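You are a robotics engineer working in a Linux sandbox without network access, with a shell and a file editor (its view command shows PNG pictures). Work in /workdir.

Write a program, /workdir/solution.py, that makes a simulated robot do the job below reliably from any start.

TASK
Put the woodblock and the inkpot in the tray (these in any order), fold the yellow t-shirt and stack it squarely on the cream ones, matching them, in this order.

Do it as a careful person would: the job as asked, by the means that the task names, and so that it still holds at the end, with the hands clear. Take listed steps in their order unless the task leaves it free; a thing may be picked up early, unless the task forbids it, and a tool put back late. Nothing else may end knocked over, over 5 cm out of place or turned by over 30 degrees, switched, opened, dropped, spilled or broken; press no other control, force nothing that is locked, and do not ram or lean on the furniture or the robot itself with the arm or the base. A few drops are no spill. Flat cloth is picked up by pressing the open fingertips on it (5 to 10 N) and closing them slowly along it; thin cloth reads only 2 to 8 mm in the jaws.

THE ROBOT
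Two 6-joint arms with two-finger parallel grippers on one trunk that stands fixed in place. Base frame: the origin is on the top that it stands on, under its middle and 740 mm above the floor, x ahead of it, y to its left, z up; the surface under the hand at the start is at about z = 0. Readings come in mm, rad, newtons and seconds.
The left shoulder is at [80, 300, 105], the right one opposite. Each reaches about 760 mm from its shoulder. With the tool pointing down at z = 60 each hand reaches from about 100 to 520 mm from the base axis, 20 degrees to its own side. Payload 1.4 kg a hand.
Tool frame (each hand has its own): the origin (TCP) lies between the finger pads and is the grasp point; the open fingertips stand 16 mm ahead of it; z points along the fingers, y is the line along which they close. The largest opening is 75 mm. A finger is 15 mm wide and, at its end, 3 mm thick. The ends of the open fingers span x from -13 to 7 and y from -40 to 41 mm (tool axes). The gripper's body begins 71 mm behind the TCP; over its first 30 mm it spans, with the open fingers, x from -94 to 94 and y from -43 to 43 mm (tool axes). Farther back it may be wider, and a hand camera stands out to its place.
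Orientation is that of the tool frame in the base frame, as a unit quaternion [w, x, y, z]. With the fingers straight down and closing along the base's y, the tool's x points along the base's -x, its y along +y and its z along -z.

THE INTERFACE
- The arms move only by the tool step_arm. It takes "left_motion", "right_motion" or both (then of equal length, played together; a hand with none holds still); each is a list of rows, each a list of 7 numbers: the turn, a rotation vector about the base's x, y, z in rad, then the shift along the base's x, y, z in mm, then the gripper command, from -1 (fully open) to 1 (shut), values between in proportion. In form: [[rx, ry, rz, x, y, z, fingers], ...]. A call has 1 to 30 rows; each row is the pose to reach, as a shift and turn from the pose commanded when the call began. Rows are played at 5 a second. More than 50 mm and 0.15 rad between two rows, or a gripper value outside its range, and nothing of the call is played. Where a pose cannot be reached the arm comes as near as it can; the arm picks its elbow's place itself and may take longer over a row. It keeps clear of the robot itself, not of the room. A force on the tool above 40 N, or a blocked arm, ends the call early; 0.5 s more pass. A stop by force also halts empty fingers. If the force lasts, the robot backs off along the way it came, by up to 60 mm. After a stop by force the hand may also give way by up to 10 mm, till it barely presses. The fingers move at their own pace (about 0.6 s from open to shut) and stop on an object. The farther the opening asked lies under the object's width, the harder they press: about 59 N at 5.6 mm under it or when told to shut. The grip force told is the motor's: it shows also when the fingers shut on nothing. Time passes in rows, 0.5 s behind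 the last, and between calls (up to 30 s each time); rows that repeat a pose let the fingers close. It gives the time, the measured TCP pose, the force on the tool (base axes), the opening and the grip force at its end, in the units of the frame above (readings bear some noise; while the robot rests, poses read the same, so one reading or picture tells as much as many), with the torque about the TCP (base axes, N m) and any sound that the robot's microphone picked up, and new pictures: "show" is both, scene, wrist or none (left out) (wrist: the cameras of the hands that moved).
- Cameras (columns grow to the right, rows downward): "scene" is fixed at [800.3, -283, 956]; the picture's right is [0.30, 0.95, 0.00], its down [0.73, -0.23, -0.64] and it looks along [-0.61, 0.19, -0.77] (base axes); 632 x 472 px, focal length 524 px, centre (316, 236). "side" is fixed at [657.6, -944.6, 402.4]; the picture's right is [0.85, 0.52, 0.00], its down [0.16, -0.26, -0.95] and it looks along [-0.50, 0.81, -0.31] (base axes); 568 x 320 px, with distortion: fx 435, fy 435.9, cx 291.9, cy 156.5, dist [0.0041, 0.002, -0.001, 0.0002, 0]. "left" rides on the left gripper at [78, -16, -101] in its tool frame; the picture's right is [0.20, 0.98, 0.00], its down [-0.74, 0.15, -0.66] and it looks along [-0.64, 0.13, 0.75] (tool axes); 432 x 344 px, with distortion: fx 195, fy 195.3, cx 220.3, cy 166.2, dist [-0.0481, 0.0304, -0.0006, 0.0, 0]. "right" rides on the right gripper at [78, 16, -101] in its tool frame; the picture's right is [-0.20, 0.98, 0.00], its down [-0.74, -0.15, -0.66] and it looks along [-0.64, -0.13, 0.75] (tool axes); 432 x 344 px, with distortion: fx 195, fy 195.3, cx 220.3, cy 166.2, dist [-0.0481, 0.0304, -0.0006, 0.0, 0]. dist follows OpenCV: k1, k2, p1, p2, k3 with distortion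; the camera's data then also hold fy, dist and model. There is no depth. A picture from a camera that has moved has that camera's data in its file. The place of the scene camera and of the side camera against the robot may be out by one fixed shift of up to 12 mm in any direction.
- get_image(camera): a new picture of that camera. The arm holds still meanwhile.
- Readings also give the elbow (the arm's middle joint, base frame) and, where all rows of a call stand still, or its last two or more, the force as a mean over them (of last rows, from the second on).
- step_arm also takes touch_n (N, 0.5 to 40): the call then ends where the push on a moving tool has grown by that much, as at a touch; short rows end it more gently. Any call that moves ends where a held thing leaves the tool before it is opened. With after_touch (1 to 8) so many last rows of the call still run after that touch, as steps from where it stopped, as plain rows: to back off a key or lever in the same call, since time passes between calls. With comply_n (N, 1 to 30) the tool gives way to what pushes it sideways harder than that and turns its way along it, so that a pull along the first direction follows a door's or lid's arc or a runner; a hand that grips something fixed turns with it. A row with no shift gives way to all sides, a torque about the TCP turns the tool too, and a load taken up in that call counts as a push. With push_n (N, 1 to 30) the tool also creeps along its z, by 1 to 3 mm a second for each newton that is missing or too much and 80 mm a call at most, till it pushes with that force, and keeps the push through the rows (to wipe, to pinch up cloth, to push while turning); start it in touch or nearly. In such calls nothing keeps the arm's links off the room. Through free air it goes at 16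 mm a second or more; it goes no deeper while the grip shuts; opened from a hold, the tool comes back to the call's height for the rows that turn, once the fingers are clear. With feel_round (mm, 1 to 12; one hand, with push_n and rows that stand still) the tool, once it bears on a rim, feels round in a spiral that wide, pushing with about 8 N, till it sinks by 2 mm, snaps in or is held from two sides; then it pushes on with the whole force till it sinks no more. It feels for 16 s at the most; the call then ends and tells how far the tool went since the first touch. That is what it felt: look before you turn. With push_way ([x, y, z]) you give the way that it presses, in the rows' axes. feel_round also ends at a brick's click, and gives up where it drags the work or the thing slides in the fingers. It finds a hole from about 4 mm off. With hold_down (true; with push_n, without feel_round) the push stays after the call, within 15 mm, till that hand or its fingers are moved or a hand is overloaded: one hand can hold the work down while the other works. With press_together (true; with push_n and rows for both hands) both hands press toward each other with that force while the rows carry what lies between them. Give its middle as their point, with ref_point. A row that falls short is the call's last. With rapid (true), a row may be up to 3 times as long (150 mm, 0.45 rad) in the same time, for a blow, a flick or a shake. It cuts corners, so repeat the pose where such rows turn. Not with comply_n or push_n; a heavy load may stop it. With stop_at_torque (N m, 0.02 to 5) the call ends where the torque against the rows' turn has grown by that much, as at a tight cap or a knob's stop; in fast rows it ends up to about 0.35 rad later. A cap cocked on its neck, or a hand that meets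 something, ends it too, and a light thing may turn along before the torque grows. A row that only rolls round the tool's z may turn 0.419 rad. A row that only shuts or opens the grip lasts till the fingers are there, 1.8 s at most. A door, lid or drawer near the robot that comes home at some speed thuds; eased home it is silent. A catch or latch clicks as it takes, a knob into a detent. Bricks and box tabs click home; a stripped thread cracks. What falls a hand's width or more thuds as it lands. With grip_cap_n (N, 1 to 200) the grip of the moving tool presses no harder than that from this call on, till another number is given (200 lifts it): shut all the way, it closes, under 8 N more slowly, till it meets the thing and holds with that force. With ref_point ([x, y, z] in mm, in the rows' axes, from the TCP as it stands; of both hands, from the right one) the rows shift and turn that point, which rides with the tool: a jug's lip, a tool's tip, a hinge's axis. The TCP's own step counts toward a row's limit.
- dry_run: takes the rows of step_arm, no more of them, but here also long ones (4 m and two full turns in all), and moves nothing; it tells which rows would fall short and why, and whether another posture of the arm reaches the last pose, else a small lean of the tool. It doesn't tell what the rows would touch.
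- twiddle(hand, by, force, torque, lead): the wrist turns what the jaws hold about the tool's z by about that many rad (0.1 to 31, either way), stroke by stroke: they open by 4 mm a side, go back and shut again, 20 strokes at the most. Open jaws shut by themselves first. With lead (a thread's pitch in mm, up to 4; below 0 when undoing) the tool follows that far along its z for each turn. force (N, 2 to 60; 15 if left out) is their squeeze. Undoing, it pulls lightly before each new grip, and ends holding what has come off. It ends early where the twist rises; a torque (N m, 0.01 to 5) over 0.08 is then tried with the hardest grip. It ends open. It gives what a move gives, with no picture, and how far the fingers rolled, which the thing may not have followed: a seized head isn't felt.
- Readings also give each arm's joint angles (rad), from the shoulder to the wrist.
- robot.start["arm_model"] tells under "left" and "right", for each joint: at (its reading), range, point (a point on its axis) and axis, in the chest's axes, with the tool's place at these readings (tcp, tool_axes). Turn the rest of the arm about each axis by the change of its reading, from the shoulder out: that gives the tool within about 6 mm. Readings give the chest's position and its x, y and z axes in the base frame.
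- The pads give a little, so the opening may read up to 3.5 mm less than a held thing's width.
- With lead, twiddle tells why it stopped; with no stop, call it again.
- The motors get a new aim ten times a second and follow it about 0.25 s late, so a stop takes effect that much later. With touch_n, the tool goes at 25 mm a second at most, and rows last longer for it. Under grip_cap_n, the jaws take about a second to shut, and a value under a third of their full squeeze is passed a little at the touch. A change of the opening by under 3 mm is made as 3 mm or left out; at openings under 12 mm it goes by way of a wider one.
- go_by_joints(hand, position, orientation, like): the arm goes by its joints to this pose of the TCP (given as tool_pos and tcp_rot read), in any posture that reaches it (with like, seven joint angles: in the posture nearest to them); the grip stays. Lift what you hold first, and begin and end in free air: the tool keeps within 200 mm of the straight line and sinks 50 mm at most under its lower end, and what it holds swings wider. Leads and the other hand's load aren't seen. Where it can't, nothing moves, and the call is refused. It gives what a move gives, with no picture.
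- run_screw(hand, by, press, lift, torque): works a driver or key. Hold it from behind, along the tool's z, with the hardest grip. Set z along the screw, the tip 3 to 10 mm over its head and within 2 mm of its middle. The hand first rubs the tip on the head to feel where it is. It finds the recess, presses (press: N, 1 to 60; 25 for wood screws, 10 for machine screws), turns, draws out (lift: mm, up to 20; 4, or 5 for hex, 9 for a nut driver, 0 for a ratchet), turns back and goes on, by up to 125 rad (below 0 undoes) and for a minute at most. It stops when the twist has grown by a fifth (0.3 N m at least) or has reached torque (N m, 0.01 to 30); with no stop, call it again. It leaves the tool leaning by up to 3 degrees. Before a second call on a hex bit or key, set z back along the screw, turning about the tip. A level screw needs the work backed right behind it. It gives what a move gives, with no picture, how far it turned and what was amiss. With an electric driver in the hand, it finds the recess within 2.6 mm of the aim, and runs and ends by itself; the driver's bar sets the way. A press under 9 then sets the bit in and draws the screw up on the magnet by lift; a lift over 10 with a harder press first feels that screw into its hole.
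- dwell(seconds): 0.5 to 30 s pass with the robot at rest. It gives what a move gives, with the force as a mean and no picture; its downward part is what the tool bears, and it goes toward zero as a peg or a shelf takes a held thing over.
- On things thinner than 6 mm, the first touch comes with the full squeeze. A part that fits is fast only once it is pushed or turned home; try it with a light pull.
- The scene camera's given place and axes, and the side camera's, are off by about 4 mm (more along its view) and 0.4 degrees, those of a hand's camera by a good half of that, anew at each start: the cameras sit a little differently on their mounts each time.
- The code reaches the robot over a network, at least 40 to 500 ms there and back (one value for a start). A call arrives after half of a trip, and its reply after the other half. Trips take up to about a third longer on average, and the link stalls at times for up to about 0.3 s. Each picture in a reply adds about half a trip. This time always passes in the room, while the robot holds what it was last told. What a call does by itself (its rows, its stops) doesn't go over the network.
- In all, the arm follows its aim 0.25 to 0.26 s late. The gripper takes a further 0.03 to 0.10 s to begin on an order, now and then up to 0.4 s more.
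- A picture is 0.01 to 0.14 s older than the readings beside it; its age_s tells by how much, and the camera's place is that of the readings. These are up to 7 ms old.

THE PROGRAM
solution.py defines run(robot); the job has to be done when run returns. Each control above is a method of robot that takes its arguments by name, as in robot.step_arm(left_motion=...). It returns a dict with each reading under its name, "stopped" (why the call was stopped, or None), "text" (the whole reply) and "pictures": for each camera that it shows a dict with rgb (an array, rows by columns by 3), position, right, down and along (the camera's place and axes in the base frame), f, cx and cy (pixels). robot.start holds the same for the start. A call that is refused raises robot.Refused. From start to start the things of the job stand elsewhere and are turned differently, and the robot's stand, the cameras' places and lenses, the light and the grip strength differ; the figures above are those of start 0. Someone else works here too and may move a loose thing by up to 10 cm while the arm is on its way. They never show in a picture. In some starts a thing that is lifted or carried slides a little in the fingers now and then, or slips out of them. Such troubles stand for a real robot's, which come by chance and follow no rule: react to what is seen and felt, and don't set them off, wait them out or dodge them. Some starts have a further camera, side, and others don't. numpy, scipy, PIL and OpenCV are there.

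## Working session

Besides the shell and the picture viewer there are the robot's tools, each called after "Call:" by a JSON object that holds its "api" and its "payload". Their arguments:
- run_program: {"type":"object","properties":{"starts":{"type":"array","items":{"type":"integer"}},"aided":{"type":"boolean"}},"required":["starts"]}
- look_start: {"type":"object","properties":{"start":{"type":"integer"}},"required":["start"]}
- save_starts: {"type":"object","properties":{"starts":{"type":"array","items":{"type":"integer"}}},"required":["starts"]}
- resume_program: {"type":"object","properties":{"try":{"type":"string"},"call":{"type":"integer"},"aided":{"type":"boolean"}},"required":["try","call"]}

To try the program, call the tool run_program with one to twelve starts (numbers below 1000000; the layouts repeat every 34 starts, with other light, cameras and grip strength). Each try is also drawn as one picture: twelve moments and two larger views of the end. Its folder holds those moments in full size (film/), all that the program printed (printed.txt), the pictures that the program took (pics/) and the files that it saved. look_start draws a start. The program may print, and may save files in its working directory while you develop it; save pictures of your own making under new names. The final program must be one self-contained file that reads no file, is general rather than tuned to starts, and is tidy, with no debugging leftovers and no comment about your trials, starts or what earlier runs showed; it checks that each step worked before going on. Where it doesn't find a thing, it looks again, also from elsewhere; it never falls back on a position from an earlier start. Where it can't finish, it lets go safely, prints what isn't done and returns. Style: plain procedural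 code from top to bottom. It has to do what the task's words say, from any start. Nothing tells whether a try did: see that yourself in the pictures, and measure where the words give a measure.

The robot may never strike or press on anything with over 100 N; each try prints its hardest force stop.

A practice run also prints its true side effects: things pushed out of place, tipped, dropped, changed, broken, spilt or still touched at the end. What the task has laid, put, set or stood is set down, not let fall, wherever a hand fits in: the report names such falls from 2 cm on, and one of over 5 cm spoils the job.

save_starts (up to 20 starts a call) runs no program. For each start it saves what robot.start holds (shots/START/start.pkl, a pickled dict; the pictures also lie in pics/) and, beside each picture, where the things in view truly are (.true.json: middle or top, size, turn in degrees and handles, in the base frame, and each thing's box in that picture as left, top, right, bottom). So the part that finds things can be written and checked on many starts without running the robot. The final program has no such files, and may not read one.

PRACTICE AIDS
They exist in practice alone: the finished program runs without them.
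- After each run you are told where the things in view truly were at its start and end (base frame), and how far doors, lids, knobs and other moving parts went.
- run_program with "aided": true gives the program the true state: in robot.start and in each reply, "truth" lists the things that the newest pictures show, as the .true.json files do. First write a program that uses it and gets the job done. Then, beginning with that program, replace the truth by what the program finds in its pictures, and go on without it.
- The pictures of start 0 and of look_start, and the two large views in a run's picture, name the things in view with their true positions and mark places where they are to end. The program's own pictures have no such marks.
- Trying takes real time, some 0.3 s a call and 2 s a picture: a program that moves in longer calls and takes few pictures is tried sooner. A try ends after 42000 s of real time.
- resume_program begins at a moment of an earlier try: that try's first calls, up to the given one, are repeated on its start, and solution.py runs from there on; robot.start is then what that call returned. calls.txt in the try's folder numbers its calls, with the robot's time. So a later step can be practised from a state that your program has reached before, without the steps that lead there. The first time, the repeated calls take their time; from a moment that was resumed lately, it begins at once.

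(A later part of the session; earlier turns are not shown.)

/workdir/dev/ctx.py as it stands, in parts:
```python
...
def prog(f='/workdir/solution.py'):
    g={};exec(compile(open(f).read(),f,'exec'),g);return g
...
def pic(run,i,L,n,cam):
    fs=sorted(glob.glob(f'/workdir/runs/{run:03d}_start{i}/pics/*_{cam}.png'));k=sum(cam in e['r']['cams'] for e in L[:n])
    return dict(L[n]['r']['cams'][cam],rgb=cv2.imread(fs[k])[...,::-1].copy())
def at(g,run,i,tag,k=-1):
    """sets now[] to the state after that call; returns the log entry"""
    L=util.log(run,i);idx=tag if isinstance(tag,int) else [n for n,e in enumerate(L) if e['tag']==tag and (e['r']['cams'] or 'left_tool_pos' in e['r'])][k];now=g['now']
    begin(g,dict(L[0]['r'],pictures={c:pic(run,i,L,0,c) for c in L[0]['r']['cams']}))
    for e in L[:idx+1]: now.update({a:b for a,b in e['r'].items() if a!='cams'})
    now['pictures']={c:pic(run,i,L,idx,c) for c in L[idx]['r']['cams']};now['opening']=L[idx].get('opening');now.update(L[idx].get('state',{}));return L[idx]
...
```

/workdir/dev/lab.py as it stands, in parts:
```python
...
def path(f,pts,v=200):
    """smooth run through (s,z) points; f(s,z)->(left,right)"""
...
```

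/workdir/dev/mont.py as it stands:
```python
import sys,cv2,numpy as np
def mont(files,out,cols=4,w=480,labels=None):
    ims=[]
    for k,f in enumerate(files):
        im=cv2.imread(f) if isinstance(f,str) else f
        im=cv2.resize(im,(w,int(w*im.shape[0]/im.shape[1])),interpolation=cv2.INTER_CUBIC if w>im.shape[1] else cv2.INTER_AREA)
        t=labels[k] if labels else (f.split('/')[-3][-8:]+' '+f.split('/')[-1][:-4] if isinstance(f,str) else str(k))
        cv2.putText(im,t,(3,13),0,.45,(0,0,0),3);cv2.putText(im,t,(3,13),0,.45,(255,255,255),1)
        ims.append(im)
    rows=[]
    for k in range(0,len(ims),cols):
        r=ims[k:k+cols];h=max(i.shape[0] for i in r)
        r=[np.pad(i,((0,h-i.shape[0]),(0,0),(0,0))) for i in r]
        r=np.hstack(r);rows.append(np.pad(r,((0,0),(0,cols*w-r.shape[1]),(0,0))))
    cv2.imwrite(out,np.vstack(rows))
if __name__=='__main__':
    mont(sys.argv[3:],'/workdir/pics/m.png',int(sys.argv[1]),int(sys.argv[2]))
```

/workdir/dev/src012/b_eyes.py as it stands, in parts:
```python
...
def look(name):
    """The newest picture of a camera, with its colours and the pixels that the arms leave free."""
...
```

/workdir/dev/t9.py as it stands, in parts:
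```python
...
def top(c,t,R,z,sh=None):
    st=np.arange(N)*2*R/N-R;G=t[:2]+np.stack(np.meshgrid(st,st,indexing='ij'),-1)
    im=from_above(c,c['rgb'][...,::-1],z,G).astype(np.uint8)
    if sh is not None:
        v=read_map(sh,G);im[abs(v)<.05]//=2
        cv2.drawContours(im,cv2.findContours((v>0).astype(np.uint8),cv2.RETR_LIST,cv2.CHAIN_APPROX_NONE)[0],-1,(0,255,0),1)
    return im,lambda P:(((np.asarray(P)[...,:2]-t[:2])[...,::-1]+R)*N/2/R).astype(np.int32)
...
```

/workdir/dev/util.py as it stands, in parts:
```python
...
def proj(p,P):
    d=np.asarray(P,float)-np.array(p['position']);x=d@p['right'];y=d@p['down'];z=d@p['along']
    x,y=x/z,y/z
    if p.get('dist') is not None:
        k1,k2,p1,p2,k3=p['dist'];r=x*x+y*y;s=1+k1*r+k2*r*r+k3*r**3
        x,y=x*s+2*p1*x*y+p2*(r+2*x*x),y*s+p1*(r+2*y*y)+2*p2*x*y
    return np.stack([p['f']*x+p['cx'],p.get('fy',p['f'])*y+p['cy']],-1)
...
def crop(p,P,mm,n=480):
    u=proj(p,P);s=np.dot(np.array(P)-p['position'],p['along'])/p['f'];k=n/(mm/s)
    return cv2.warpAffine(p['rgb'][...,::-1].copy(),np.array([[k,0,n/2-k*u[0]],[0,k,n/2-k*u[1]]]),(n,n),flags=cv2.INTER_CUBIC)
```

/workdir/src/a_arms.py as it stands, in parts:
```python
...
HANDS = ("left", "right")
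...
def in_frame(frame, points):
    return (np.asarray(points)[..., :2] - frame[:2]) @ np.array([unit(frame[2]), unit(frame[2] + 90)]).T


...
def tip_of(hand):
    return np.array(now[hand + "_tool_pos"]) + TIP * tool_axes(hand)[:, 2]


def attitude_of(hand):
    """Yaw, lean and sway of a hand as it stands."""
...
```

Call:
{"api": "run_program", "payload": {"starts": [0,2,3,4,5,6,7,12,14,15,16,17], "aided": true}}

```text
start 0: the program ran to its end; ended at 25 s after 10 calls; force stops 0; side effects: none; picture: runs/013_start0/film.png
truly, at the start (base frame, mm): woodblock middle [477.0, 329.0, 10.0], turned -90.0 degrees; tray top [166.0, 48.0, 10.0], turned 88.0 degrees; inkpot middle [363.0, 303.0, 20.0], turned -81.0 degrees; yellow t-shirt middle [266.0, -548.0, 32.0], its own corners (two of the hem, then the upper outer ends) [[344.0, -561.0, 1.0], [272.0, -554.0, 1.0], [239.0, -441.0, 1.0], [303.0, -635.0, 1.0]], the middle of its top edge [189.0, -509.0, 5.0], 20% lying open; folded cream t-shirt middle [359.0, 42.0, 37.0], turned 88.0 degrees; folded cream t-shirt middle [352.0, 43.0, 16.0], turned 87.0 degrees; stock board middle [296.0, 43.0, 3.0], turned 88.0 degrees; tray middle [166.0, 48.0, 17.0], turned 88.0 degrees; purple block middle [350.0, 655.0, 12.0], turned -178.0 degrees
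truly, at the end (base frame, mm): woodblock middle [477.0, 329.0, 10.0], turned -90.0 degrees; tray top [166.0, 48.0, 10.0], turned 88.0 degrees; inkpot middle [363.0, 303.0, 20.0], turned -81.0 degrees; yellow t-shirt middle [297.0, -272.0, 14.0], its own corners (two of the hem, then the upper outer ends) [[256.0, -501.0, 2.0], [241.0, -433.0, 1.0], [316.0, -244.0, 1.0], [186.0, -285.0, 1.0]], the middle of its top edge [310.0, -91.0, 2.0], 43% lying open; stock board middle [296.0, 43.0, 3.0], turned 88.0 degrees; folded cream t-shirt middle [359.0, 42.0, 37.0], turned 88.0 degrees; folded cream t-shirt middle [352.0, 43.0, 16.0], turned 87.0 degrees; tray middle [166.0, 48.0, 17.0], turned 88.0 degrees
variant 1
corners [ 240.1 -451.5] [ 188.9 -527.2]
collar 4.3 [ 170.5 -256.7  -17.3] [ 207.5 -280.   -12. ]

start 2: the program ran to its end; ended at 28 s after 10 calls; force stops 0; side effects: none; picture: runs/013_start2/film.png
truly, at the start (base frame, mm): woodblock middle [435.0, 218.0, 10.0], turned -82.0 degrees; tray top [208.0, 39.0, 10.0], turned 90.0 degrees; inkpot middle [345.0, 228.0, 20.0], turned -68.0 degrees; yellow t-shirt middle [174.0, -576.0, 32.0], its own corners (two of the hem, then the upper outer ends) [[251.0, -596.0, 1.0], [180.0, -582.0, 1.0], [158.0, -467.0, 1.0], [203.0, -666.0, 1.0]], the middle of its top edge [102.0, -529.0, 5.0], 20% lying open; folded cream t-shirt middle [401.0, 40.0, 37.0], turned 90.0 degrees; folded cream t-shirt middle [394.0, 39.0, 16.0], turned 89.0 degrees; purple block middle [350.0, 555.0, 12.0], turned -178.0 degrees; stock board middle [338.0, 38.0, 3.0], turned 90.0 degrees; tray middle [208.0, 39.0, 17.0], turned 90.0 degrees; address label middle [215.0, 615.0, 75.0], turned 90.0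 degrees; label feeder middle [189.0, 615.0, 38.0], turned 90.0 degrees
truly, at the end (base frame, mm): woodblock middle [435.0, 218.0, 10.0], turned -82.0 degrees; tray top [208.0, 39.0, 10.0], turned 90.0 degrees; inkpot middle [345.0, 228.0, 20.0], turned -68.0 degrees; yellow t-shirt middle [317.0, -250.0, 17.0], its own corners (two of the hem, then the upper outer ends) [[271.0, -479.0, 2.0], [252.0, -415.0, 1.0], [356.0, -207.0, 1.0], [221.0, -252.0, 1.0]], the middle of its top edge [368.0, -75.0, 4.0], 34% lying open; tray middle [208.0, 39.0, 17.0], turned 90.0 degrees; stock board middle [338.0, 38.0, 3.0], turned 90.0 degrees; folded cream t-shirt middle [401.0, 40.0, 37.0], turned 90.0 degrees; folded cream t-shirt middle [394.0, 39.0, 16.0], turned 89.0 degrees; fine gouge middle [171.0, -240.0, -300.0], turned -180.0 degrees; flat gouge middle [169.0, -355.0, -300.0], turned -180.0 degrees
variant 1
corners [ 156.2 -482.6] [  84.5 -558.7]
collar 4.1 [ 208.7 -315.5    2.5] [ 228.4 -280.   -12. ]

start 3: the program ran to its end; ended at 37 s after 16 calls; force stops 0; side effects: none; picture: runs/013_start3/film.png
truly, at the start (base frame, mm): woodblock middle [469.0, 236.0, 10.0], turned -113.0 degrees; tray top [239.0, 18.0, 10.0], turned 80.0 degrees; inkpot middle [377.0, 233.0, 20.0], turned -76.0 degrees; yellow t-shirt middle [362.0, -516.0, 32.0], its own corners (two of the hem, then the upper outer ends) [[441.0, -526.0, 1.0], [368.0, -521.0, 1.0], [332.0, -409.0, 1.0], [402.0, -601.0, 1.0]], the middle of its top edge [284.0, -478.0, 5.0], 21% lying open; folded cream t-shirt middle [430.0, -12.0, 37.0], turned 81.0 degrees; folded cream t-shirt middle [423.0, -6.0, 16.0], turned 80.0 degrees; stock board middle [367.0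, -4.0, 3.0], turned 80.0 degrees; purple block middle [400.0, 605.0, 12.0], turned -178.0 degrees; tray middle [239.0, 18.0, 17.0], turned 80.0 degrees; address label middle [265.0, 665.0, 75.0], turned 90.0 degrees; label feeder middle [239.0, 665.0, 38.0], turned 90.0 degrees
truly, at the end (base frame, mm): woodblock middle [469.0, 236.0, 10.0], turned -113.0 degrees; tray top [239.0, 18.0, 10.0], turned 80.0 degrees; inkpot middle [377.0, 233.0, 20.0], turned -76.0 degrees; yellow t-shirt middle [350.0, -250.0, 22.0], its own corners (two of the hem, then the upper outer ends) [[339.0, -466.0, 2.0], [341.0, -390.0, 7.0], [424.0, -281.0, 1.0], [250.0, -222.0, 1.0]], the middle of its top edge [351.0, -104.0, 16.0], 36% lying open; tray middle [239.0, 18.0, 17.0], turned 80.0 degrees; stock board middle [367.0, -4.0, 3.0], turned 80.0 degrees; folded cream t-shirt middle [430.0, -12.0, 37.0], turned 81.0 degrees; folded cream t-shirt middle [423.0, -6.0, 16.0], turned 80.0 degrees
variant 2
corners [ 316.1 -411.9] [ 258.5 -497. ]
F2 [ 265.3 -418.9]
collar 3.7 [ 227.2 -287.1   11.4] [ 200. -280.  -12.]

start 4: the program ran to its end; ended at 44 s after 19 calls; force stops 0; side effects: none; picture: runs/013_start4/film.png
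truly, at the start (base frame, mm): woodblock middle [417.0, 227.0, 10.0], turned -98.0 degrees; tray top [219.0, 41.0, 10.0], turned 87.0 degrees; inkpot middle [352.0, 205.0, 20.0], turned -94.0 degrees; yellow t-shirt middle [300.0, -626.0, 32.0], its own corners (two of the hem, then the upper outer ends) [[379.0, -619.0, 1.0], [307.0, -630.0, 1.0], [248.0, -529.0, 1.0], [357.0, -702.0, 1.0]], the middle of its top edge [216.0, -607.0, 5.0], 21% lying open; folded cream t-shirt middle [412.0, 34.0, 37.0], turned 88.0 degrees; purple block middle [350.0, 555.0, 12.0], turned -178.0 degrees; folded cream t-shirt middle [405.0, 35.0, 16.0], turned 87.0 degrees; stock board middle [349.0, 35.0, 3.0], turned 87.0 degrees; tray middle [219.0, 41.0, 17.0], turned 87.0 degrees; address label middle [215.0, 615.0, 75.0], turned 90.0 degrees; label feeder middle [189.0, 615.0, 38.0], turned 90.0 degrees
truly, at the end (base frame, mm): woodblock middle [417.0, 227.0, 10.0], turned -98.0 degrees; tray top [219.0, 41.0, 10.0], turned 87.0 degrees; inkpot middle [352.0, 205.0, 20.0], turned -94.0 degrees; yellow t-shirt middle [333.0, -243.0, 17.0], its own corners (two of the hem, then the upper outer ends) [[327.0, -461.0, 2.0], [318.0, -394.0, 2.0], [311.0, -243.0, 1.0], [223.0, -198.0, 1.0]], the middle of its top edge [315.0, -58.0, 25.0], 38% lying open; tray middle [219.0, 41.0, 17.0], turned 87.0 degrees; stock board middle [349.0, 35.0, 3.0], turned 87.0 degrees; folded cream t-shirt middle [412.0, 34.0, 37.0], turned 88.0 degrees; folded cream t-shirt middle [405.0, 35.0, 16.0], turned 87.0 degrees; fine gouge middle [171.0, -240.0, -300.0], turned -180.0 degrees
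variant 2
corners [ 254.2 -537.3] [ 213.9 -626.5]
F2 [ 246.5 -541.8]
collar 5.2 [ 211.6 -253.2   -6.5] [ 204. -280.  -12.]

start 5: the program ran to its end; ended at 44 s after 16 calls; force stops 0; side effects: none; picture: runs/013_start5/film.png
truly, at the start (base frame, mm): woodblock middle [424.0, 295.0, 10.0], turned -64.0 degrees; tray top [221.0, 92.0, 10.0], turned 91.0 degrees; inkpot middle [319.0, 304.0, 20.0], turned -113.0 degrees; yellow t-shirt middle [316.0, -449.0, 32.0], its own corners (two of the hem, then the upper outer ends) [[393.0, -428.0, 1.0], [323.0, -451.0, 1.0], [247.0, -362.0, 1.0], [385.0, -513.0, 1.0]], the middle of its top edge [230.0, -444.0, 5.0], 21% lying open; folded cream t-shirt middle [415.0, 97.0, 37.0], turned 91.0 degrees; folded cream t-shirt middle [406.0, 95.0, 16.0], turned 90.0 degrees; stock board middle [351.0, 94.0, 3.0], turned 91.0 degrees; tray middle [221.0, 92.0, 17.0], turned 91.0 degrees; purple block middle [350.0, 655.0, 12.0], turned -178.0 degrees
truly, at the end (base frame, mm): woodblock middle [424.0, 295.0, 10.0], turned -64.0 degrees; tray top [221.0, 92.0, 10.0], turned 91.0 degrees; inkpot middle [319.0, 304.0, 20.0], turned -113.0 degrees; yellow t-shirt middle [359.0, -217.0, 22.0], its own corners (two of the hem, then the upper outer ends) [[354.0, -361.0, 13.0], [341.0, -297.0, 44.0], [318.0, -117.0, 1.0], [295.0, -323.0, 1.0]], the middle of its top edge [316.0, -94.0, 23.0], 27% lying open; tray middle [221.0, 92.0, 17.0], turned 91.0 degrees; stock board middle [351.0, 94.0, 3.0], turned 91.0 degrees; folded cream t-shirt middle [415.0, 97.0, 37.0], turned 91.0 degrees; folded cream t-shirt middle [406.0, 95.0, 16.0], turned 90.0 degrees
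variant 2
corners [ 237.  -361.3] [ 202.5 -415.1]
F2 [ 203.2 -377.9]
collar 3.9 [ 261.9 -242.8   13.7] [ 208.2 -257.5  -12. ]

start 6: the program ran to its end; ended at 30 s after 10 calls; force stops 0; side effects: none; picture: runs/013_start6/film.png
truly, at the start (base frame, mm): woodblock middle [462.0, 216.0, 10.0], turned -93.0 degrees; tray top [172.0, 13.0, 10.0], turned 78.0 degrees; inkpot middle [306.0, 204.0, 20.0], turned -97.0 degrees; yellow t-shirt middle [183.0, -599.0, 32.0], its own corners (two of the hem, then the upper outer ends) [[258.0, -624.0, 1.0], [187.0, -605.0, 1.0], [175.0, -488.0, 1.0], [204.0, -691.0, 1.0]], the middle of its top edge [114.0, -546.0, 5.0], 21% lying open; purple block middle [350.0, 555.0, 12.0], turned -178.0 degrees; folded cream t-shirt middle [362.0, -27.0, 37.0], turned 78.0 degrees; folded cream t-shirt middle [355.0, -22.0, 16.0], turned 77.0 degrees; stock board middle [299.0, -15.0, 3.0], turned 78.0 degrees; address label middle [215.0, 615.0, 75.0], turned 90.0 degrees; tray middle [172.0, 13.0, 17.0], turned 78.0 degrees; label feeder middle [189.0, 615.0, 38.0], turned 90.0 degrees
truly, at the end (base frame, mm): woodblock middle [462.0, 216.0, 10.0], turned -93.0 degrees; tray top [172.0, 13.0, 10.0], turned 78.0 degrees; inkpot middle [306.0, 204.0, 20.0], turned -97.0 degrees; yellow t-shirt middle [319.0, -251.0, 20.0], its own corners (two of the hem, then the upper outer ends) [[344.0, -421.0, 9.0], [292.0, -288.0, 17.0], [351.0, -120.0, 52.0], [228.0, -446.0, 3.0]], the middle of its top edge [206.0, -193.0, 2.0], 45% lying open; stock board middle [299.0, -15.0, 3.0], turned 78.0 degrees; tray middle [172.0, 13.0, 17.0], turned 78.0 degrees; folded cream t-shirt middle [362.0, -27.0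, 37.0], turned 78.0 degrees; folded cream t-shirt middle [355.0, -22.0, 16.0], turned 77.0 degrees
variant 3
corners [ 170.2 -494.7] [ 108. -567.]
M [ 188.6 -492.3] [ 116.9 -547.2]
collar 2.8 [ 186.  -296.7    1.5] [ 224.9 -280.   -12. ]

start 7: the program ran to its end; ended at 34 s after 10 calls; force stops 0; side effects: none; picture: runs/013_start7/film.png
truly, at the start (base frame, mm): woodblock middle [472.0, 314.0, 10.0], turned -93.0 degrees; tray top [201.0, 31.0, 10.0], turned 88.0 degrees; inkpot middle [328.0, 274.0, 20.0], turned -104.0 degrees; yellow t-shirt middle [213.0, -518.0, 32.0], its own corners (two of the hem, then the upper outer ends) [[291.0, -501.0, 1.0], [221.0, -520.0, 1.0], [150.0, -427.0, 1.0], [279.0, -585.0, 1.0]], the middle of its top edge [127.0, -508.0, 5.0], 20% lying open; folded cream t-shirt middle [394.0, 28.0, 37.0], turned 89.0 degrees; folded cream t-shirt middle [387.0, 28.0, 16.0], turned 88.0 degrees; stock board middle [331.0, 28.0, 3.0], turned 88.0 degrees; tray middle [201.0, 31.0, 17.0], turned 88.0 degrees; purple block middle [350.0, 655.0, 12.0], turned -178.0 degrees
truly, at the end (base frame, mm): woodblock middle [472.0, 314.0, 10.0], turned -93.0 degrees; tray top [201.0, 31.0, 10.0], turned 88.0 degrees; inkpot middle [328.0, 274.0, 20.0], turned -104.0 degrees; yellow t-shirt middle [289.0, -65.0, 50.0], its own corners (two of the hem, then the upper outer ends) [[259.0, -114.0, 5.0], [280.0, -73.0, 35.0], [365.0, -107.0, 25.0], [278.0, -182.0, 1.0]], the middle of its top edge [374.0, -95.0, 9.0], 18% lying open; stock board middle [331.0, 28.0, 3.0], turned 88.0 degrees; folded cream t-shirt middle [394.0, 28.0, 37.0], turned 89.0 degrees; tray middle [201.0, 31.0, 17.0], turned 88.0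 degrees; folded cream t-shirt middle [387.0, 28.0, 16.0], turned 88.0 degrees
variant 3
corners [ 154.5 -432.1] [  93.1 -514.8]
M [ 151.5 -447.1] [ 114.7 -516. ]
collar 8.8 [ 221.6 -288.    -8.6] [ 228.9 -280.   -12. ]

start 12: the program ran to its end; ended at 26 s after 10 calls; force stops 0; side effects: none; picture: runs/013_start12/film.png
truly, at the start (base frame, mm): woodblock middle [459.0, 205.0, 10.0], turned -82.0 degrees; tray top [172.0, 21.0, 10.0], turned 91.0 degrees; inkpot middle [360.0, 197.0, 20.0], turned -74.0 degrees; yellow t-shirt middle [213.0, -536.0, 32.0], its own corners (two of the hem, then the upper outer ends) [[292.0, -542.0, 1.0], [219.0, -540.0, 1.0], [177.0, -431.0, 1.0], [257.0, -619.0, 1.0]], the middle of its top edge [133.0, -502.0, 5.0], 21% lying open; folded cream t-shirt middle [366.0, 27.0, 37.0], turned 92.0 degrees; purple block middle [350.0, 555.0, 12.0], turned -178.0 degrees; folded cream t-shirt middle [357.0, 25.0, 16.0], turned 91.0 degrees; stock board middle [302.0, 24.0, 3.0], turned 91.0 degrees; address label middle [215.0, 615.0, 75.0], turned 90.0 degrees; tray middle [172.0, 21.0, 17.0], turned 91.0 degrees; label feeder middle [189.0, 615.0, 38.0], turned 90.0 degrees
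truly, at the end (base frame, mm): woodblock middle [459.0, 205.0, 10.0], turned -82.0 degrees; tray top [172.0, 21.0, 10.0], turned 91.0 degrees; inkpot middle [360.0, 197.0, 20.0], turned -74.0 degrees; yellow t-shirt middle [317.0, -309.0, 14.0], its own corners (two of the hem, then the upper outer ends) [[341.0, -466.0, 6.0], [294.0, -344.0, 15.0], [353.0, -78.0, 26.0], [220.0, -509.0, 2.0]], the middle of its top edge [211.0, -253.0, 2.0], 44% lying open; stock board middle [302.0, 24.0, 3.0], turned 91.0 degrees; folded cream t-shirt middle [366.0, 27.0, 37.0], turned 92.0 degrees; folded cream t-shirt middle [357.0, 25.0, 16.0], turned 91.0 degrees; tray middle [172.0, 21.0, 17.0], turned 91.0 degrees; fine gouge middle [171.0, -240.0, -300.0], turned -180.0 degrees; wooden tool case middle [116.0, -10.0, -292.0], turned 90.0 degrees
variant 4
corners [ 173.9 -434.8] [ 112.4 -518.7]
collar 2.2 [ 201.5 -256.8  -16.3] [ 224. -280.  -12.]

start 14: the program ran to its end; ended at 33 s after 10 calls; force stops 0; side effects: none; picture: runs/013_start14/film.png
truly, at the start (base frame, mm): woodblock middle [413.0, 316.0, 10.0], turned -69.0 degrees; tray top [179.0, 75.0, 10.0], turned 77.0 degrees; inkpot middle [343.0, 276.0, 20.0], turned -111.0 degrees; yellow t-shirt middle [213.0, -529.0, 32.0], its own corners (two of the hem, then the upper outer ends) [[292.0, -524.0, 1.0], [220.0, -533.0, 1.0], [162.0, -431.0, 1.0], [269.0, -606.0, 1.0]], the middle of its top edge [129.0, -508.0, 5.0], 21% lying open; folded cream t-shirt middle [368.0, 34.0, 37.0], turned 78.0 degrees; folded cream t-shirt middle [362.0, 38.0, 16.0], turned 76.0 degrees; stock board middle [306.0, 46.0, 3.0], turned 77.0 degrees; tray middle [179.0, 75.0, 17.0], turned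 77.0 degrees; purple block middle [350.0, 655.0, 12.0], turned -178.0 degrees
truly, at the end (base frame, mm): woodblock middle [413.0, 316.0, 10.0], turned -69.0 degrees; tray top [179.0, 75.0, 10.0], turned 77.0 degrees; inkpot middle [343.0, 276.0, 20.0], turned -111.0 degrees; yellow t-shirt middle [318.0, -305.0, 14.0], its own corners (two of the hem, then the upper outer ends) [[324.0, -466.0, 9.0], [296.0, -363.0, 9.0], [365.0, -79.0, 32.0], [220.0, -503.0, 2.0]], the middle of its top edge [212.0, -247.0, 2.0], 45% lying open; folded cream t-shirt middle [368.0, 34.0, 37.0], turned 78.0 degrees; folded cream t-shirt middle [362.0, 38.0, 16.0], turned 76.0 degrees; stock board middle [306.0, 46.0, 3.0], turned 77.0 degrees; tray middle [179.0, 75.0, 17.0], turned 77.0 degrees
variant 4
corners [ 174.1 -435.6] [ 123.6 -523.6]
collar 1.9 [ 218.8 -249.5  -15.9] [ 224. -280.  -12.]

start 15: the program ran to its end; ended at 32 s after 16 calls; force stops 0; side effects: none; picture: runs/013_start15/film.png
truly, at the start (base frame, mm): woodblock middle [483.0, 276.0, 10.0], turned -99.0 degrees; tray top [200.0, 47.0, 10.0], turned 103.0 degrees; inkpot middle [351.0, 307.0, 20.0], turned -83.0 degrees; yellow t-shirt middle [324.0, -491.0, 32.0], its own corners (two of the hem, then the upper outer ends) [[402.0, -480.0, 1.0], [331.0, -494.0, 1.0], [267.0, -396.0, 1.0], [384.0, -563.0, 1.0]], the middle of its top edge [239.0, -475.0, 5.0], 21% lying open; folded cream t-shirt middle [388.0, 93.0, 37.0], turned 104.0 degrees; folded cream t-shirt middle [380.0, 85.0, 16.0], turned 102.0 degrees; stock board middle [326.0, 77.0, 3.0], turned 103.0 degrees; tray middle [200.0, 47.0, 17.0], turned 103.0 degrees; purple block middle [350.0, 655.0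, 12.0], turned -178.0 degrees
truly, at the end (base frame, mm): woodblock middle [483.0, 276.0, 10.0], turned -99.0 degrees; tray top [200.0, 47.0, 10.0], turned 103.0 degrees; inkpot middle [351.0, 307.0, 20.0], turned -83.0 degrees; yellow t-shirt middle [354.0, -303.0, 17.0], its own corners (two of the hem, then the upper outer ends) [[402.0, -438.0, 2.0], [349.0, -337.0, 4.0], [423.0, -79.0, 15.0], [285.0, -512.0, 2.0]], the middle of its top edge [260.0, -255.0, 2.0], 40% lying open; stock board middle [326.0, 77.0, 3.0], turned 103.0 degrees; tray middle [200.0, 47.0, 17.0], turned 103.0 degrees; folded cream t-shirt middle [388.0, 93.0, 37.0], turned 104.0 degrees; folded cream t-shirt middle [380.0, 85.0, 16.0], turned 102.0 degrees; fine gouge middle [171.0, -140.0, -300.0], turned -180.0 degrees; flat gouge middle [169.0, -255.0, -300.0], turned -180.0 degrees
variant 5
corners [ 261.1 -394.4] [ 229.4 -438.9]
R2 [ 290.  -181.5] [ 322.2 -154.4]
collar 0.9 [ 245.4 -251.9  -17.9] [ 202.2 -273.9  -12. ]

start 16: the program ran to its end; ended at 48 s after 16 calls; force stops 0; side effects: none; picture: runs/013_start16/film.png
truly, at the start (base frame, mm): woodblock middle [475.0, 235.0, 10.0], turned -87.0 degrees; tray top [177.0, -2.0, 10.0], turned 84.0 degrees; inkpot middle [342.0, 230.0, 20.0], turned -72.0 degrees; yellow t-shirt middle [239.0, -659.0, 32.0], its own corners (two of the hem, then the upper outer ends) [[318.0, -655.0, 1.0], [246.0, -663.0, 1.0], [190.0, -560.0, 1.0], [293.0, -737.0, 1.0]], the middle of its top edge [155.0, -636.0, 5.0], 21% lying open; purple block middle [350.0, 555.0, 12.0], turned -178.0 degrees; folded cream t-shirt middle [370.0, -19.0, 37.0], turned 85.0 degrees; folded cream t-shirt middle [363.0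, -16.0, 16.0], turned 84.0 degrees; stock board middle [307.0, -15.0, 3.0], turned 84.0 degrees; address label middle [215.0, 615.0, 75.0], turned 90.0 degrees; tray middle [177.0, -2.0, 17.0], turned 84.0 degrees; label feeder middle [189.0, 615.0, 38.0], turned 90.0 degrees
truly, at the end (base frame, mm): woodblock middle [475.0, 235.0, 10.0], turned -87.0 degrees; tray top [177.0, -2.0, 10.0], turned 84.0 degrees; inkpot middle [342.0, 230.0, 20.0], turned -72.0 degrees; yellow t-shirt middle [375.0, -256.0, 16.0], its own corners (two of the hem, then the upper outer ends) [[310.0, -488.0, 8.0], [355.0, -421.0, 7.0], [497.0, -145.0, 14.0], [226.0, -278.0, 1.0]], the middle of its top edge [375.0, -110.0, 47.0], 45% lying open; stock board middle [307.0, -15.0, 3.0], turned 84.0 degrees; tray middle [177.0, -2.0, 17.0], turned 84.0 degrees; folded cream t-shirt middle [370.0, -19.0, 37.0], turned 85.0 degrees; folded cream t-shirt middle [363.0, -16.0, 16.0], turned 84.0 degrees; fine gouge middle [171.0, -240.0, -300.0], turned -180.0 degrees; flat gouge middle [169.0, -355.0, -300.0], turned -180.0 degrees
variant 5
corners [ 187.8 -567.7] [ 139.6 -623. ]
R2 [ 284.7 -394.7] [ 340.6 -318.4]
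collar 3.6 [ 237.9 -342.3   16.5] [ 220.6 -280.   -12. ]

start 17: the program ran to its end; ended at 44 s after 16 calls; force stops 0; side effects: none; picture: runs/013_start17/film.png
truly, at the start (base frame, mm): woodblock middle [423.0, 232.0, 10.0], turned -113.0 degrees; tray top [160.0, -8.0, 10.0], turned 91.0 degrees; inkpot middle [297.0, 261.0, 20.0], turned -77.0 degrees; yellow t-shirt middle [195.0, -592.0, 32.0], its own corners (two of the hem, then the upper outer ends) [[272.0, -612.0, 1.0], [200.0, -598.0, 1.0], [179.0, -483.0, 1.0], [223.0, -682.0, 1.0]], the middle of its top edge [123.0, -544.0, 5.0], 21% lying open; folded cream t-shirt middle [353.0, -2.0, 37.0], turned 92.0 degrees; folded cream t-shirt middle [344.0, -4.0, 16.0], turned 90.0 degrees; stock board middle [290.0, -5.0, 3.0], turned 91.0 degrees; purple block middle [300.0, 605.0, 12.0], turned -178.0 degrees; tray middle [160.0, -8.0, 17.0], turned 91.0 degrees; address label middle [165.0, 665.0, 75.0], turned 90.0 degrees
truly, at the end (base frame, mm): woodblock middle [423.0, 232.0, 10.0], turned -113.0 degrees; tray top [160.0, -8.0, 10.0], turned 91.0 degrees; inkpot middle [297.0, 261.0, 20.0], turned -77.0 degrees; yellow t-shirt middle [352.0, -258.0, 14.0], its own corners (two of the hem, then the upper outer ends) [[235.0, -478.0, 7.0], [299.0, -409.0, 2.0], [505.0, -169.0, -1.0], [193.0, -241.0, 1.0]], the middle of its top edge [392.0, -94.0, 24.0], 49% lying open; tray middle [160.0, -8.0, 17.0], turned 91.0 degrees; stock board middle [290.0, -5.0, 3.0], turned 91.0 degrees; folded cream t-shirt middle [353.0, -2.0, 37.0], turned 92.0 degrees; folded cream t-shirt middle [344.0, -4.0, 16.0], turned 90.0 degrees; fine gouge middle [121.0, -190.0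, -300.0], turned -180.0 degrees; flat gouge middle [119.0, -305.0, -300.0], turned -180.0 degrees
variant 5
corners [ 177.2 -489.4] [ 118.1 -565.5]
R2 [ 276.2 -316.3] [ 343.2 -236.5]
collar 4.6 [ 213.4 -318.6   17.2] [ 223.2 -280.   -12. ]
```

```bash
cd /workdir; cat > dev/t21.py <<'E'
"""last scene picture from above + last left wrist: t21.py run ids"""
import sys;sys.path.insert(0,'/workdir/dev')
from t9 import *
ims=[];labs=[]
for i in map(int,sys.argv[2:]):
    L=util.log(run,i);n=max(m for m,e in enumerate(L) if 'scene' in e['r']['cams'] and e['tag'].endswith('clear_view'));y=util.yel(L[n]);at(g,run,i,n)
    im,px=top(look('scene'),np.array(y['centre'])+[-20,30,0],280,6);ims.append(im);labs.append('%d %s'%(i,[x[1] for e in L for x in e.get('notes',[]) if x[0]=='variant']))
    n=max(m for m,e in enumerate(L) if 'left' in e['r']['cams']);ims.append(pic(run,i,L,n,'left')['rgb'][...,::-1].copy());labs.append('')
mont(ims,'/workdir/pics/m.png',4,400,labs)
E
python3 dev/t21.py 13 12 14 6 15 0 2 16 17
```

```text
(no output)
```

View /workdir/pics/m.png

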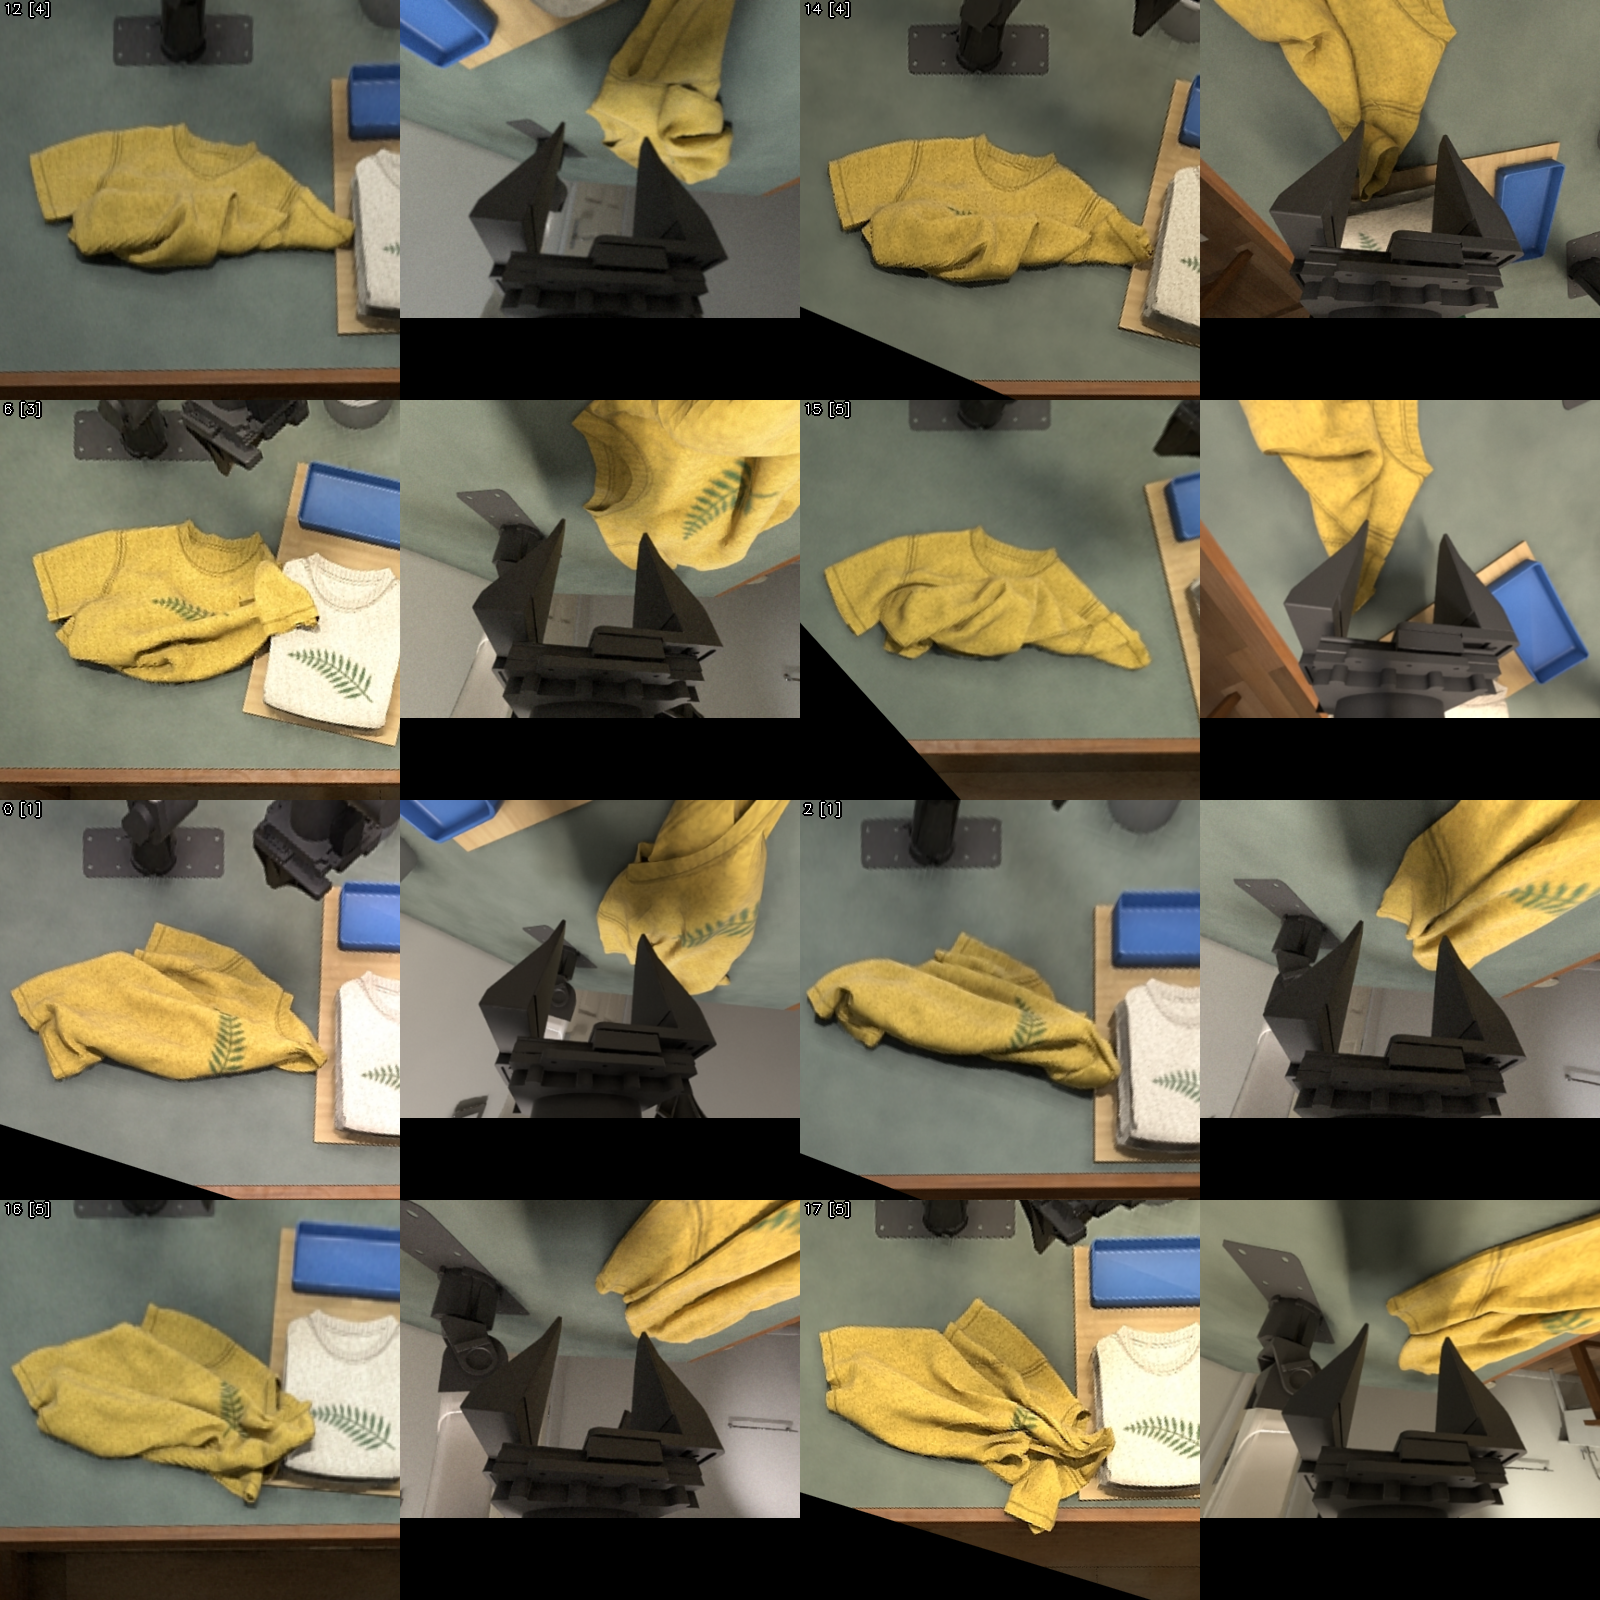

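```bash
cd /workdir; cat > dev/t22.py <<'E'
"""halving by numbers: t22.py run ids"""
import sys;sys.path.insert(0,'/workdir/dev')
from ctx import *
g=prog();globals().update({k:v for k,v in g.items() if k not in('run',)})
np.set_printoptions(precision=0,suppress=True,linewidth=220)
run=int(sys.argv[1])
for i in map(int,sys.argv[2:]):
    L=util.log(run,i);N={x[0]:x for e in L for x in e.get('notes',[])};side=N['target'][3];T=N['target'][1]
    print(i,'side',side,'target',T)
    f=[m for m in range(len(L)) if L[m]['tag']=='halve.carry' and 'left_tool_pos' in L[m]['r']];f=f+[min(m for m in range(f[-1],len(L)) if 'scene' in L[m]['r']['cams'])]
    for m in f:
        at(g,run,i,m);y=util.yel(L[m])
        s='   '.join('%s %s z%.0f %s'%(h[0],in_frame(T,tip_of(h)),tip_of(h)[2]-48,np.array(attitude_of(h))-[T[2],0,0]) for h in HANDS) if m!=f[-1] else ''
        if y and 'scene' in L[m]['r']['cams']: s+='  neck %s %.0f  hem %s'%(in_frame(T,y['neck']),y['neck'][2]-48,np.c_[in_frame(T,y['own_corners']),np.array(y['own_corners'])[:,2]-48][:2].ravel())
        print('    ',s)
E
python3 dev/t22.py 12 207 210 221 226 205 212 214 215 217 223
```

```text
207 side 1 target [306. -40.  -8.]
     l [ -6. 111.] z423 [-104.    5.   73.]   r [ -31. -116.] z431 [-53.  41.  73.]  neck [-51.  10.] 374  hem [  49. -141.   91.   40.   84.   37.]
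     l [262. 111.] z191 [-106.   -5.   51.]   r [ 243. -128.] z183 [-58.  24.  30.]  neck [220.   3.] 152  hem [  64. -114.  -46.   53.   82.    1.]
     l [ 62. 107.] z23 [-107.   15.    0.]   r [  73. -126.] z28 [-55.   1.   2.]
     l [ 49. 108.] z15 [-106.   16.    2.]   r [  43. -124.] z8 [-56.  -0.   0.]
       neck [18.  1.] 8  hem [  61. -111.  -46.   47.   81.    1.]
210 side 1 target [223. -39. -11.]
     l [ -9. 115.] z425 [-106.    0.   72.]   r [  16. -114.] z443 [-55.   3.  74.]  neck [-29. -14.] 407  hem [ 95. -78.  81.  20. 115.  60.]
     l [260. 108.] z185 [-106.   -5.   41.]   r [ 250. -135.] z176 [-56.  17.  25.]  neck [223. -16.] 171  hem [  89. -116.  -46.   49.  126.    3.]
     l [ 60. 113.] z27 [-107.   -0.   -0.]   r [  67. -127.] z23 [-55.  -0.  -0.]
     l [ 43. 110.] z8 [-107.    0.    1.]   r [  44. -123.] z9 [-56.  -0.  -0.]
       neck [17. -9.] 4  hem [  87. -113.  -47.   49.  126.    3.]
221 side 1 target [230. -50.   3.]
     l [-10. 117.] z424 [-104.   29.   73.]   r [ -15. -116.] z437 [-58.   9.  68.]  neck [-56.   6.] 417  hem [  57. -126.   83.   35.   76.   39.]
     l [266. 102.] z194 [-102.    1.   41.]   r [ 247. -124.] z180 [-59.  22.  31.]  neck [225.   3.] 157  hem [ 101. -141.  -45.   27.   82.    1.]
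     l [ 57. 112.] z25 [-104.   -0.    0.]   r [  71. -124.] z31 [-58.  -0.   0.]
     l [ 42. 107.] z9 [-104.    0.    0.]   r [  43. -122.] z7 [-59.  -0.  -0.]
       neck [16.  5.] 5  hem [ 101. -140.  -46.   22.   81.    1.]
226 side 1 target [249. -29. -14.]
     l [-11. 115.] z418 [-101.  -13.   72.]   r [ -32. -124.] z431 [-55. -18.  62.]  neck [-56.   0.] 424  hem [  74. -112.   76.   38.   81.   48.]
     l [262. 114.] z192 [-102.   -5.   45.]   r [ 254. -125.] z185 [-58.  16.  27.]  neck [226.  10.] 158  hem [ 109. -143.  -46.   20.  110.  -10.]
     l [ 59. 110.] z24 [-103.    5.   -0.]   r [  69. -126.] z28 [-57.  -1.   0.]
     l [ 40. 108.] z8 [-103.    5.    0.]   r [  43. -122.] z8 [-57.  -0.  -1.]
       neck [14.  3.] 5  hem [ 108. -142.  -47.   19.  108.  -10.]
205 side -1 target [303. 217. -16.]
     l [-34. 118.] z431 [ 53.  49. -64.]   r [ -13. -128.] z429 [114.  42. -74.]  neck [-61.  -3.] 423  hem [ 73. -76.  69.   9. 151.  54.]
     l [250. 114.] z187 [ 49.  30. -35.]   r [ 263. -130.] z188 [109.  -3. -62.]  neck [218.   0.] 155  hem [  64. -107.    3.   73.   98.  -47.]
     l [ 59. 114.] z24 [51.  5.  0.]   r [  65. -130.] z22 [112.  19.  -0.]
     l [ 40. 113.] z8 [51.  5.  0.]   r [  50. -126.] z13 [111.  21.  -1.]
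       neck [22. -2.] 6  hem [  60. -108.    1.   73.   97.  -47.]
212 side -1 target [323. 191.   0.]
     l [-25. 112.] z436 [ 59.  60. -49.]   r [  -9. -122.] z433 [109.  34. -74.]  neck [-54.   9.] 412  hem [  49. -102.   50.  -20.  143.   49.]
     l [248. 113.] z187 [ 59.  25. -35.]   r [ 262. -126.] z185 [107.  -4. -66.]  neck [225.   7.] 148  hem [  52. -105.    3.   21.  100.  -46.]
     l [ 61. 109.] z27 [59.  1. -0.]   r [  66. -125.] z22 [108.  35.  -0.]
     l [ 40. 111.] z6 [59. -0.  0.]   r [  49. -124.] z12 [108.  36.  -1.]
       neck [18. -0.] 7  hem [  48. -103.    5.   18.  100.  -46.]
214 side -1 target [316. 211.  16.]
     l [-17. 117.] z430 [-110.  -30.   72.]   r [ -13. -123.] z429 [ 95.  39. -73.]  neck [-39.   3.] 393  hem [  -4. -115.   50.   35.   84.   80.]
     l [240. 117.] z187 [-109.  -14.   30.]   r [ 258. -125.] z180 [ 94.  20. -75.]  neck [226.   2.] 159  hem [  30. -120.    4.   65.  113.  -47.]
     l [ 69. 112.] z32 [-113.   -0.    2.]   r [  70. -126.] z30 [94. 45. -2.]
     l [ 39. 111.] z6 [-111.    0.    0.]   r [  50. -129.] z12 [94. 45. -1.]
       neck [27. -8.] 9  hem [  25. -112.    0.   65.  113.  -47.]
215 side -1 target [274. 139.  12.]
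     l [  4. 105.] z419 [-112.    4.   71.]   r [  -7. -113.] z433 [-65.   5.  74.]  neck [-16.  -7.] 403  hem [  63. -131.   28.   78.   52.   41.]
     l [255. 102.] z192 [-111.  -14.   32.]   r [ 259. -114.] z186 [-66.  15.  56.]  neck [243. -15.] 162  hem [  60. -120.    2.   99.   85.  -47.]
     l [ 60. 102.] z25 [-112.    0.    0.]   r [  64. -116.] z21 [-65. -30.   0.]
     l [ 40. 100.] z9 [-112.    0.    0.]   r [  50. -117.] z14 [-66. -30.   1.]
       neck [ 34. -18.] 6  hem [  60. -118.    1.   99.   84.  -47.]
217 side -1 target [248. 107.   0.]
     l [  1. 110.] z426 [-106.    6.   72.]   r [ -10. -122.] z430 [-57.  25.  73.]  neck [-23. -15.] 410  hem [  70. -117.   42.   58.   87.   59.]
     l [251. 115.] z186 [-107.  -10.   31.]   r [ 264. -119.] z190 [-57.  19.  42.]  neck [236. -14.] 167  hem [  35. -109.    1.   83.  120.  -46.]
     l [ 63. 109.] z28 [-107.    0.    1.]   r [  68. -127.] z24 [-57.  -5.   0.]
     l [ 41. 110.] z7 [-107.    0.    0.]   r [  48. -123.] z12 [-57.  -6.   1.]
       neck [ 26. -28.] 6  hem [  31. -109.    1.   83.  120.  -47.]
223 side -1 target [295. 240.  -3.]
     l [-31. 121.] z432 [ 65.  44. -65.]   r [ -10. -125.] z429 [114.  38. -73.]  neck [-50.  -6.] 407  hem [ 28. -92.  25.   7. 169.  60.]
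     l [252. 110.] z189 [ 61.  20. -35.]   r [ 260. -132.] z189 [112.  -9. -72.]  neck [231. -13.] 151  hem [ 26. -99.   3.  92. 110. -46.]
     l [ 60. 115.] z24 [63. -0. -0.]   r [  65. -125.] z25 [113.  35.  -0.]
     l [ 41. 112.] z9 [62. -0. -0.]   r [  50. -128.] z13 [113.  36.  -1.]
       neck [ 24. -20.] 7  hem [  25. -101.    2.   90.  109.  -47.]
```

```bash
cd /workdir; cat > dev/t23.py <<'E'
"""hang pictures with the true own corners (red), neck, and a vertical scale under the hem corners"""
import sys;sys.path.insert(0,'/workdir/dev')
from ctx import *
run=int(sys.argv[1]);tag=sys.argv[2];ks=list(map(int,sys.argv[3].split(',')));ims=[];labs=[]
for i in map(int,sys.argv[4:]):
    L=util.log(run,i)
    for k in ks:
      n=[m for m,e in enumerate(L) if e['tag']==tag and 'scene' in e['r']['cams']][k];y=util.yel(L[n])
      for m,cam in((n,'scene'),(n+1,'side')):
        if cam not in L[m]['r']['cams']: continue
        p=pic(run,i,L,m,cam);P=np.array(y['centre'])-[0,0,30];mm=600;im=util.crop(p,P,mm,400);u0=util.proj(p,P);s=400/(mm/(np.dot(P-p['position'],p['along'])/p['f']))
        px=lambda Q:tuple(((util.proj(p,Q)-u0)*s+200).astype(int))
        for c in y['own_corners']+[y['neck']]: cv2.circle(im,px(c),3,(0,0,255),-1)
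        for c in y['own_corners'][:2]:
            for d in(20,40): cv2.circle(im,px(np.array(c)-[0,0,d]),1,(255,0,0),-1)
        ims.append(im);labs.append('%d %d'%(i,k))
mont(ims,'/workdir/pics/m.png',4,400,labs)
E
python3 dev/t23.py 12 halve.carry 0,1 207 221 226
```

```text
(no output)
```

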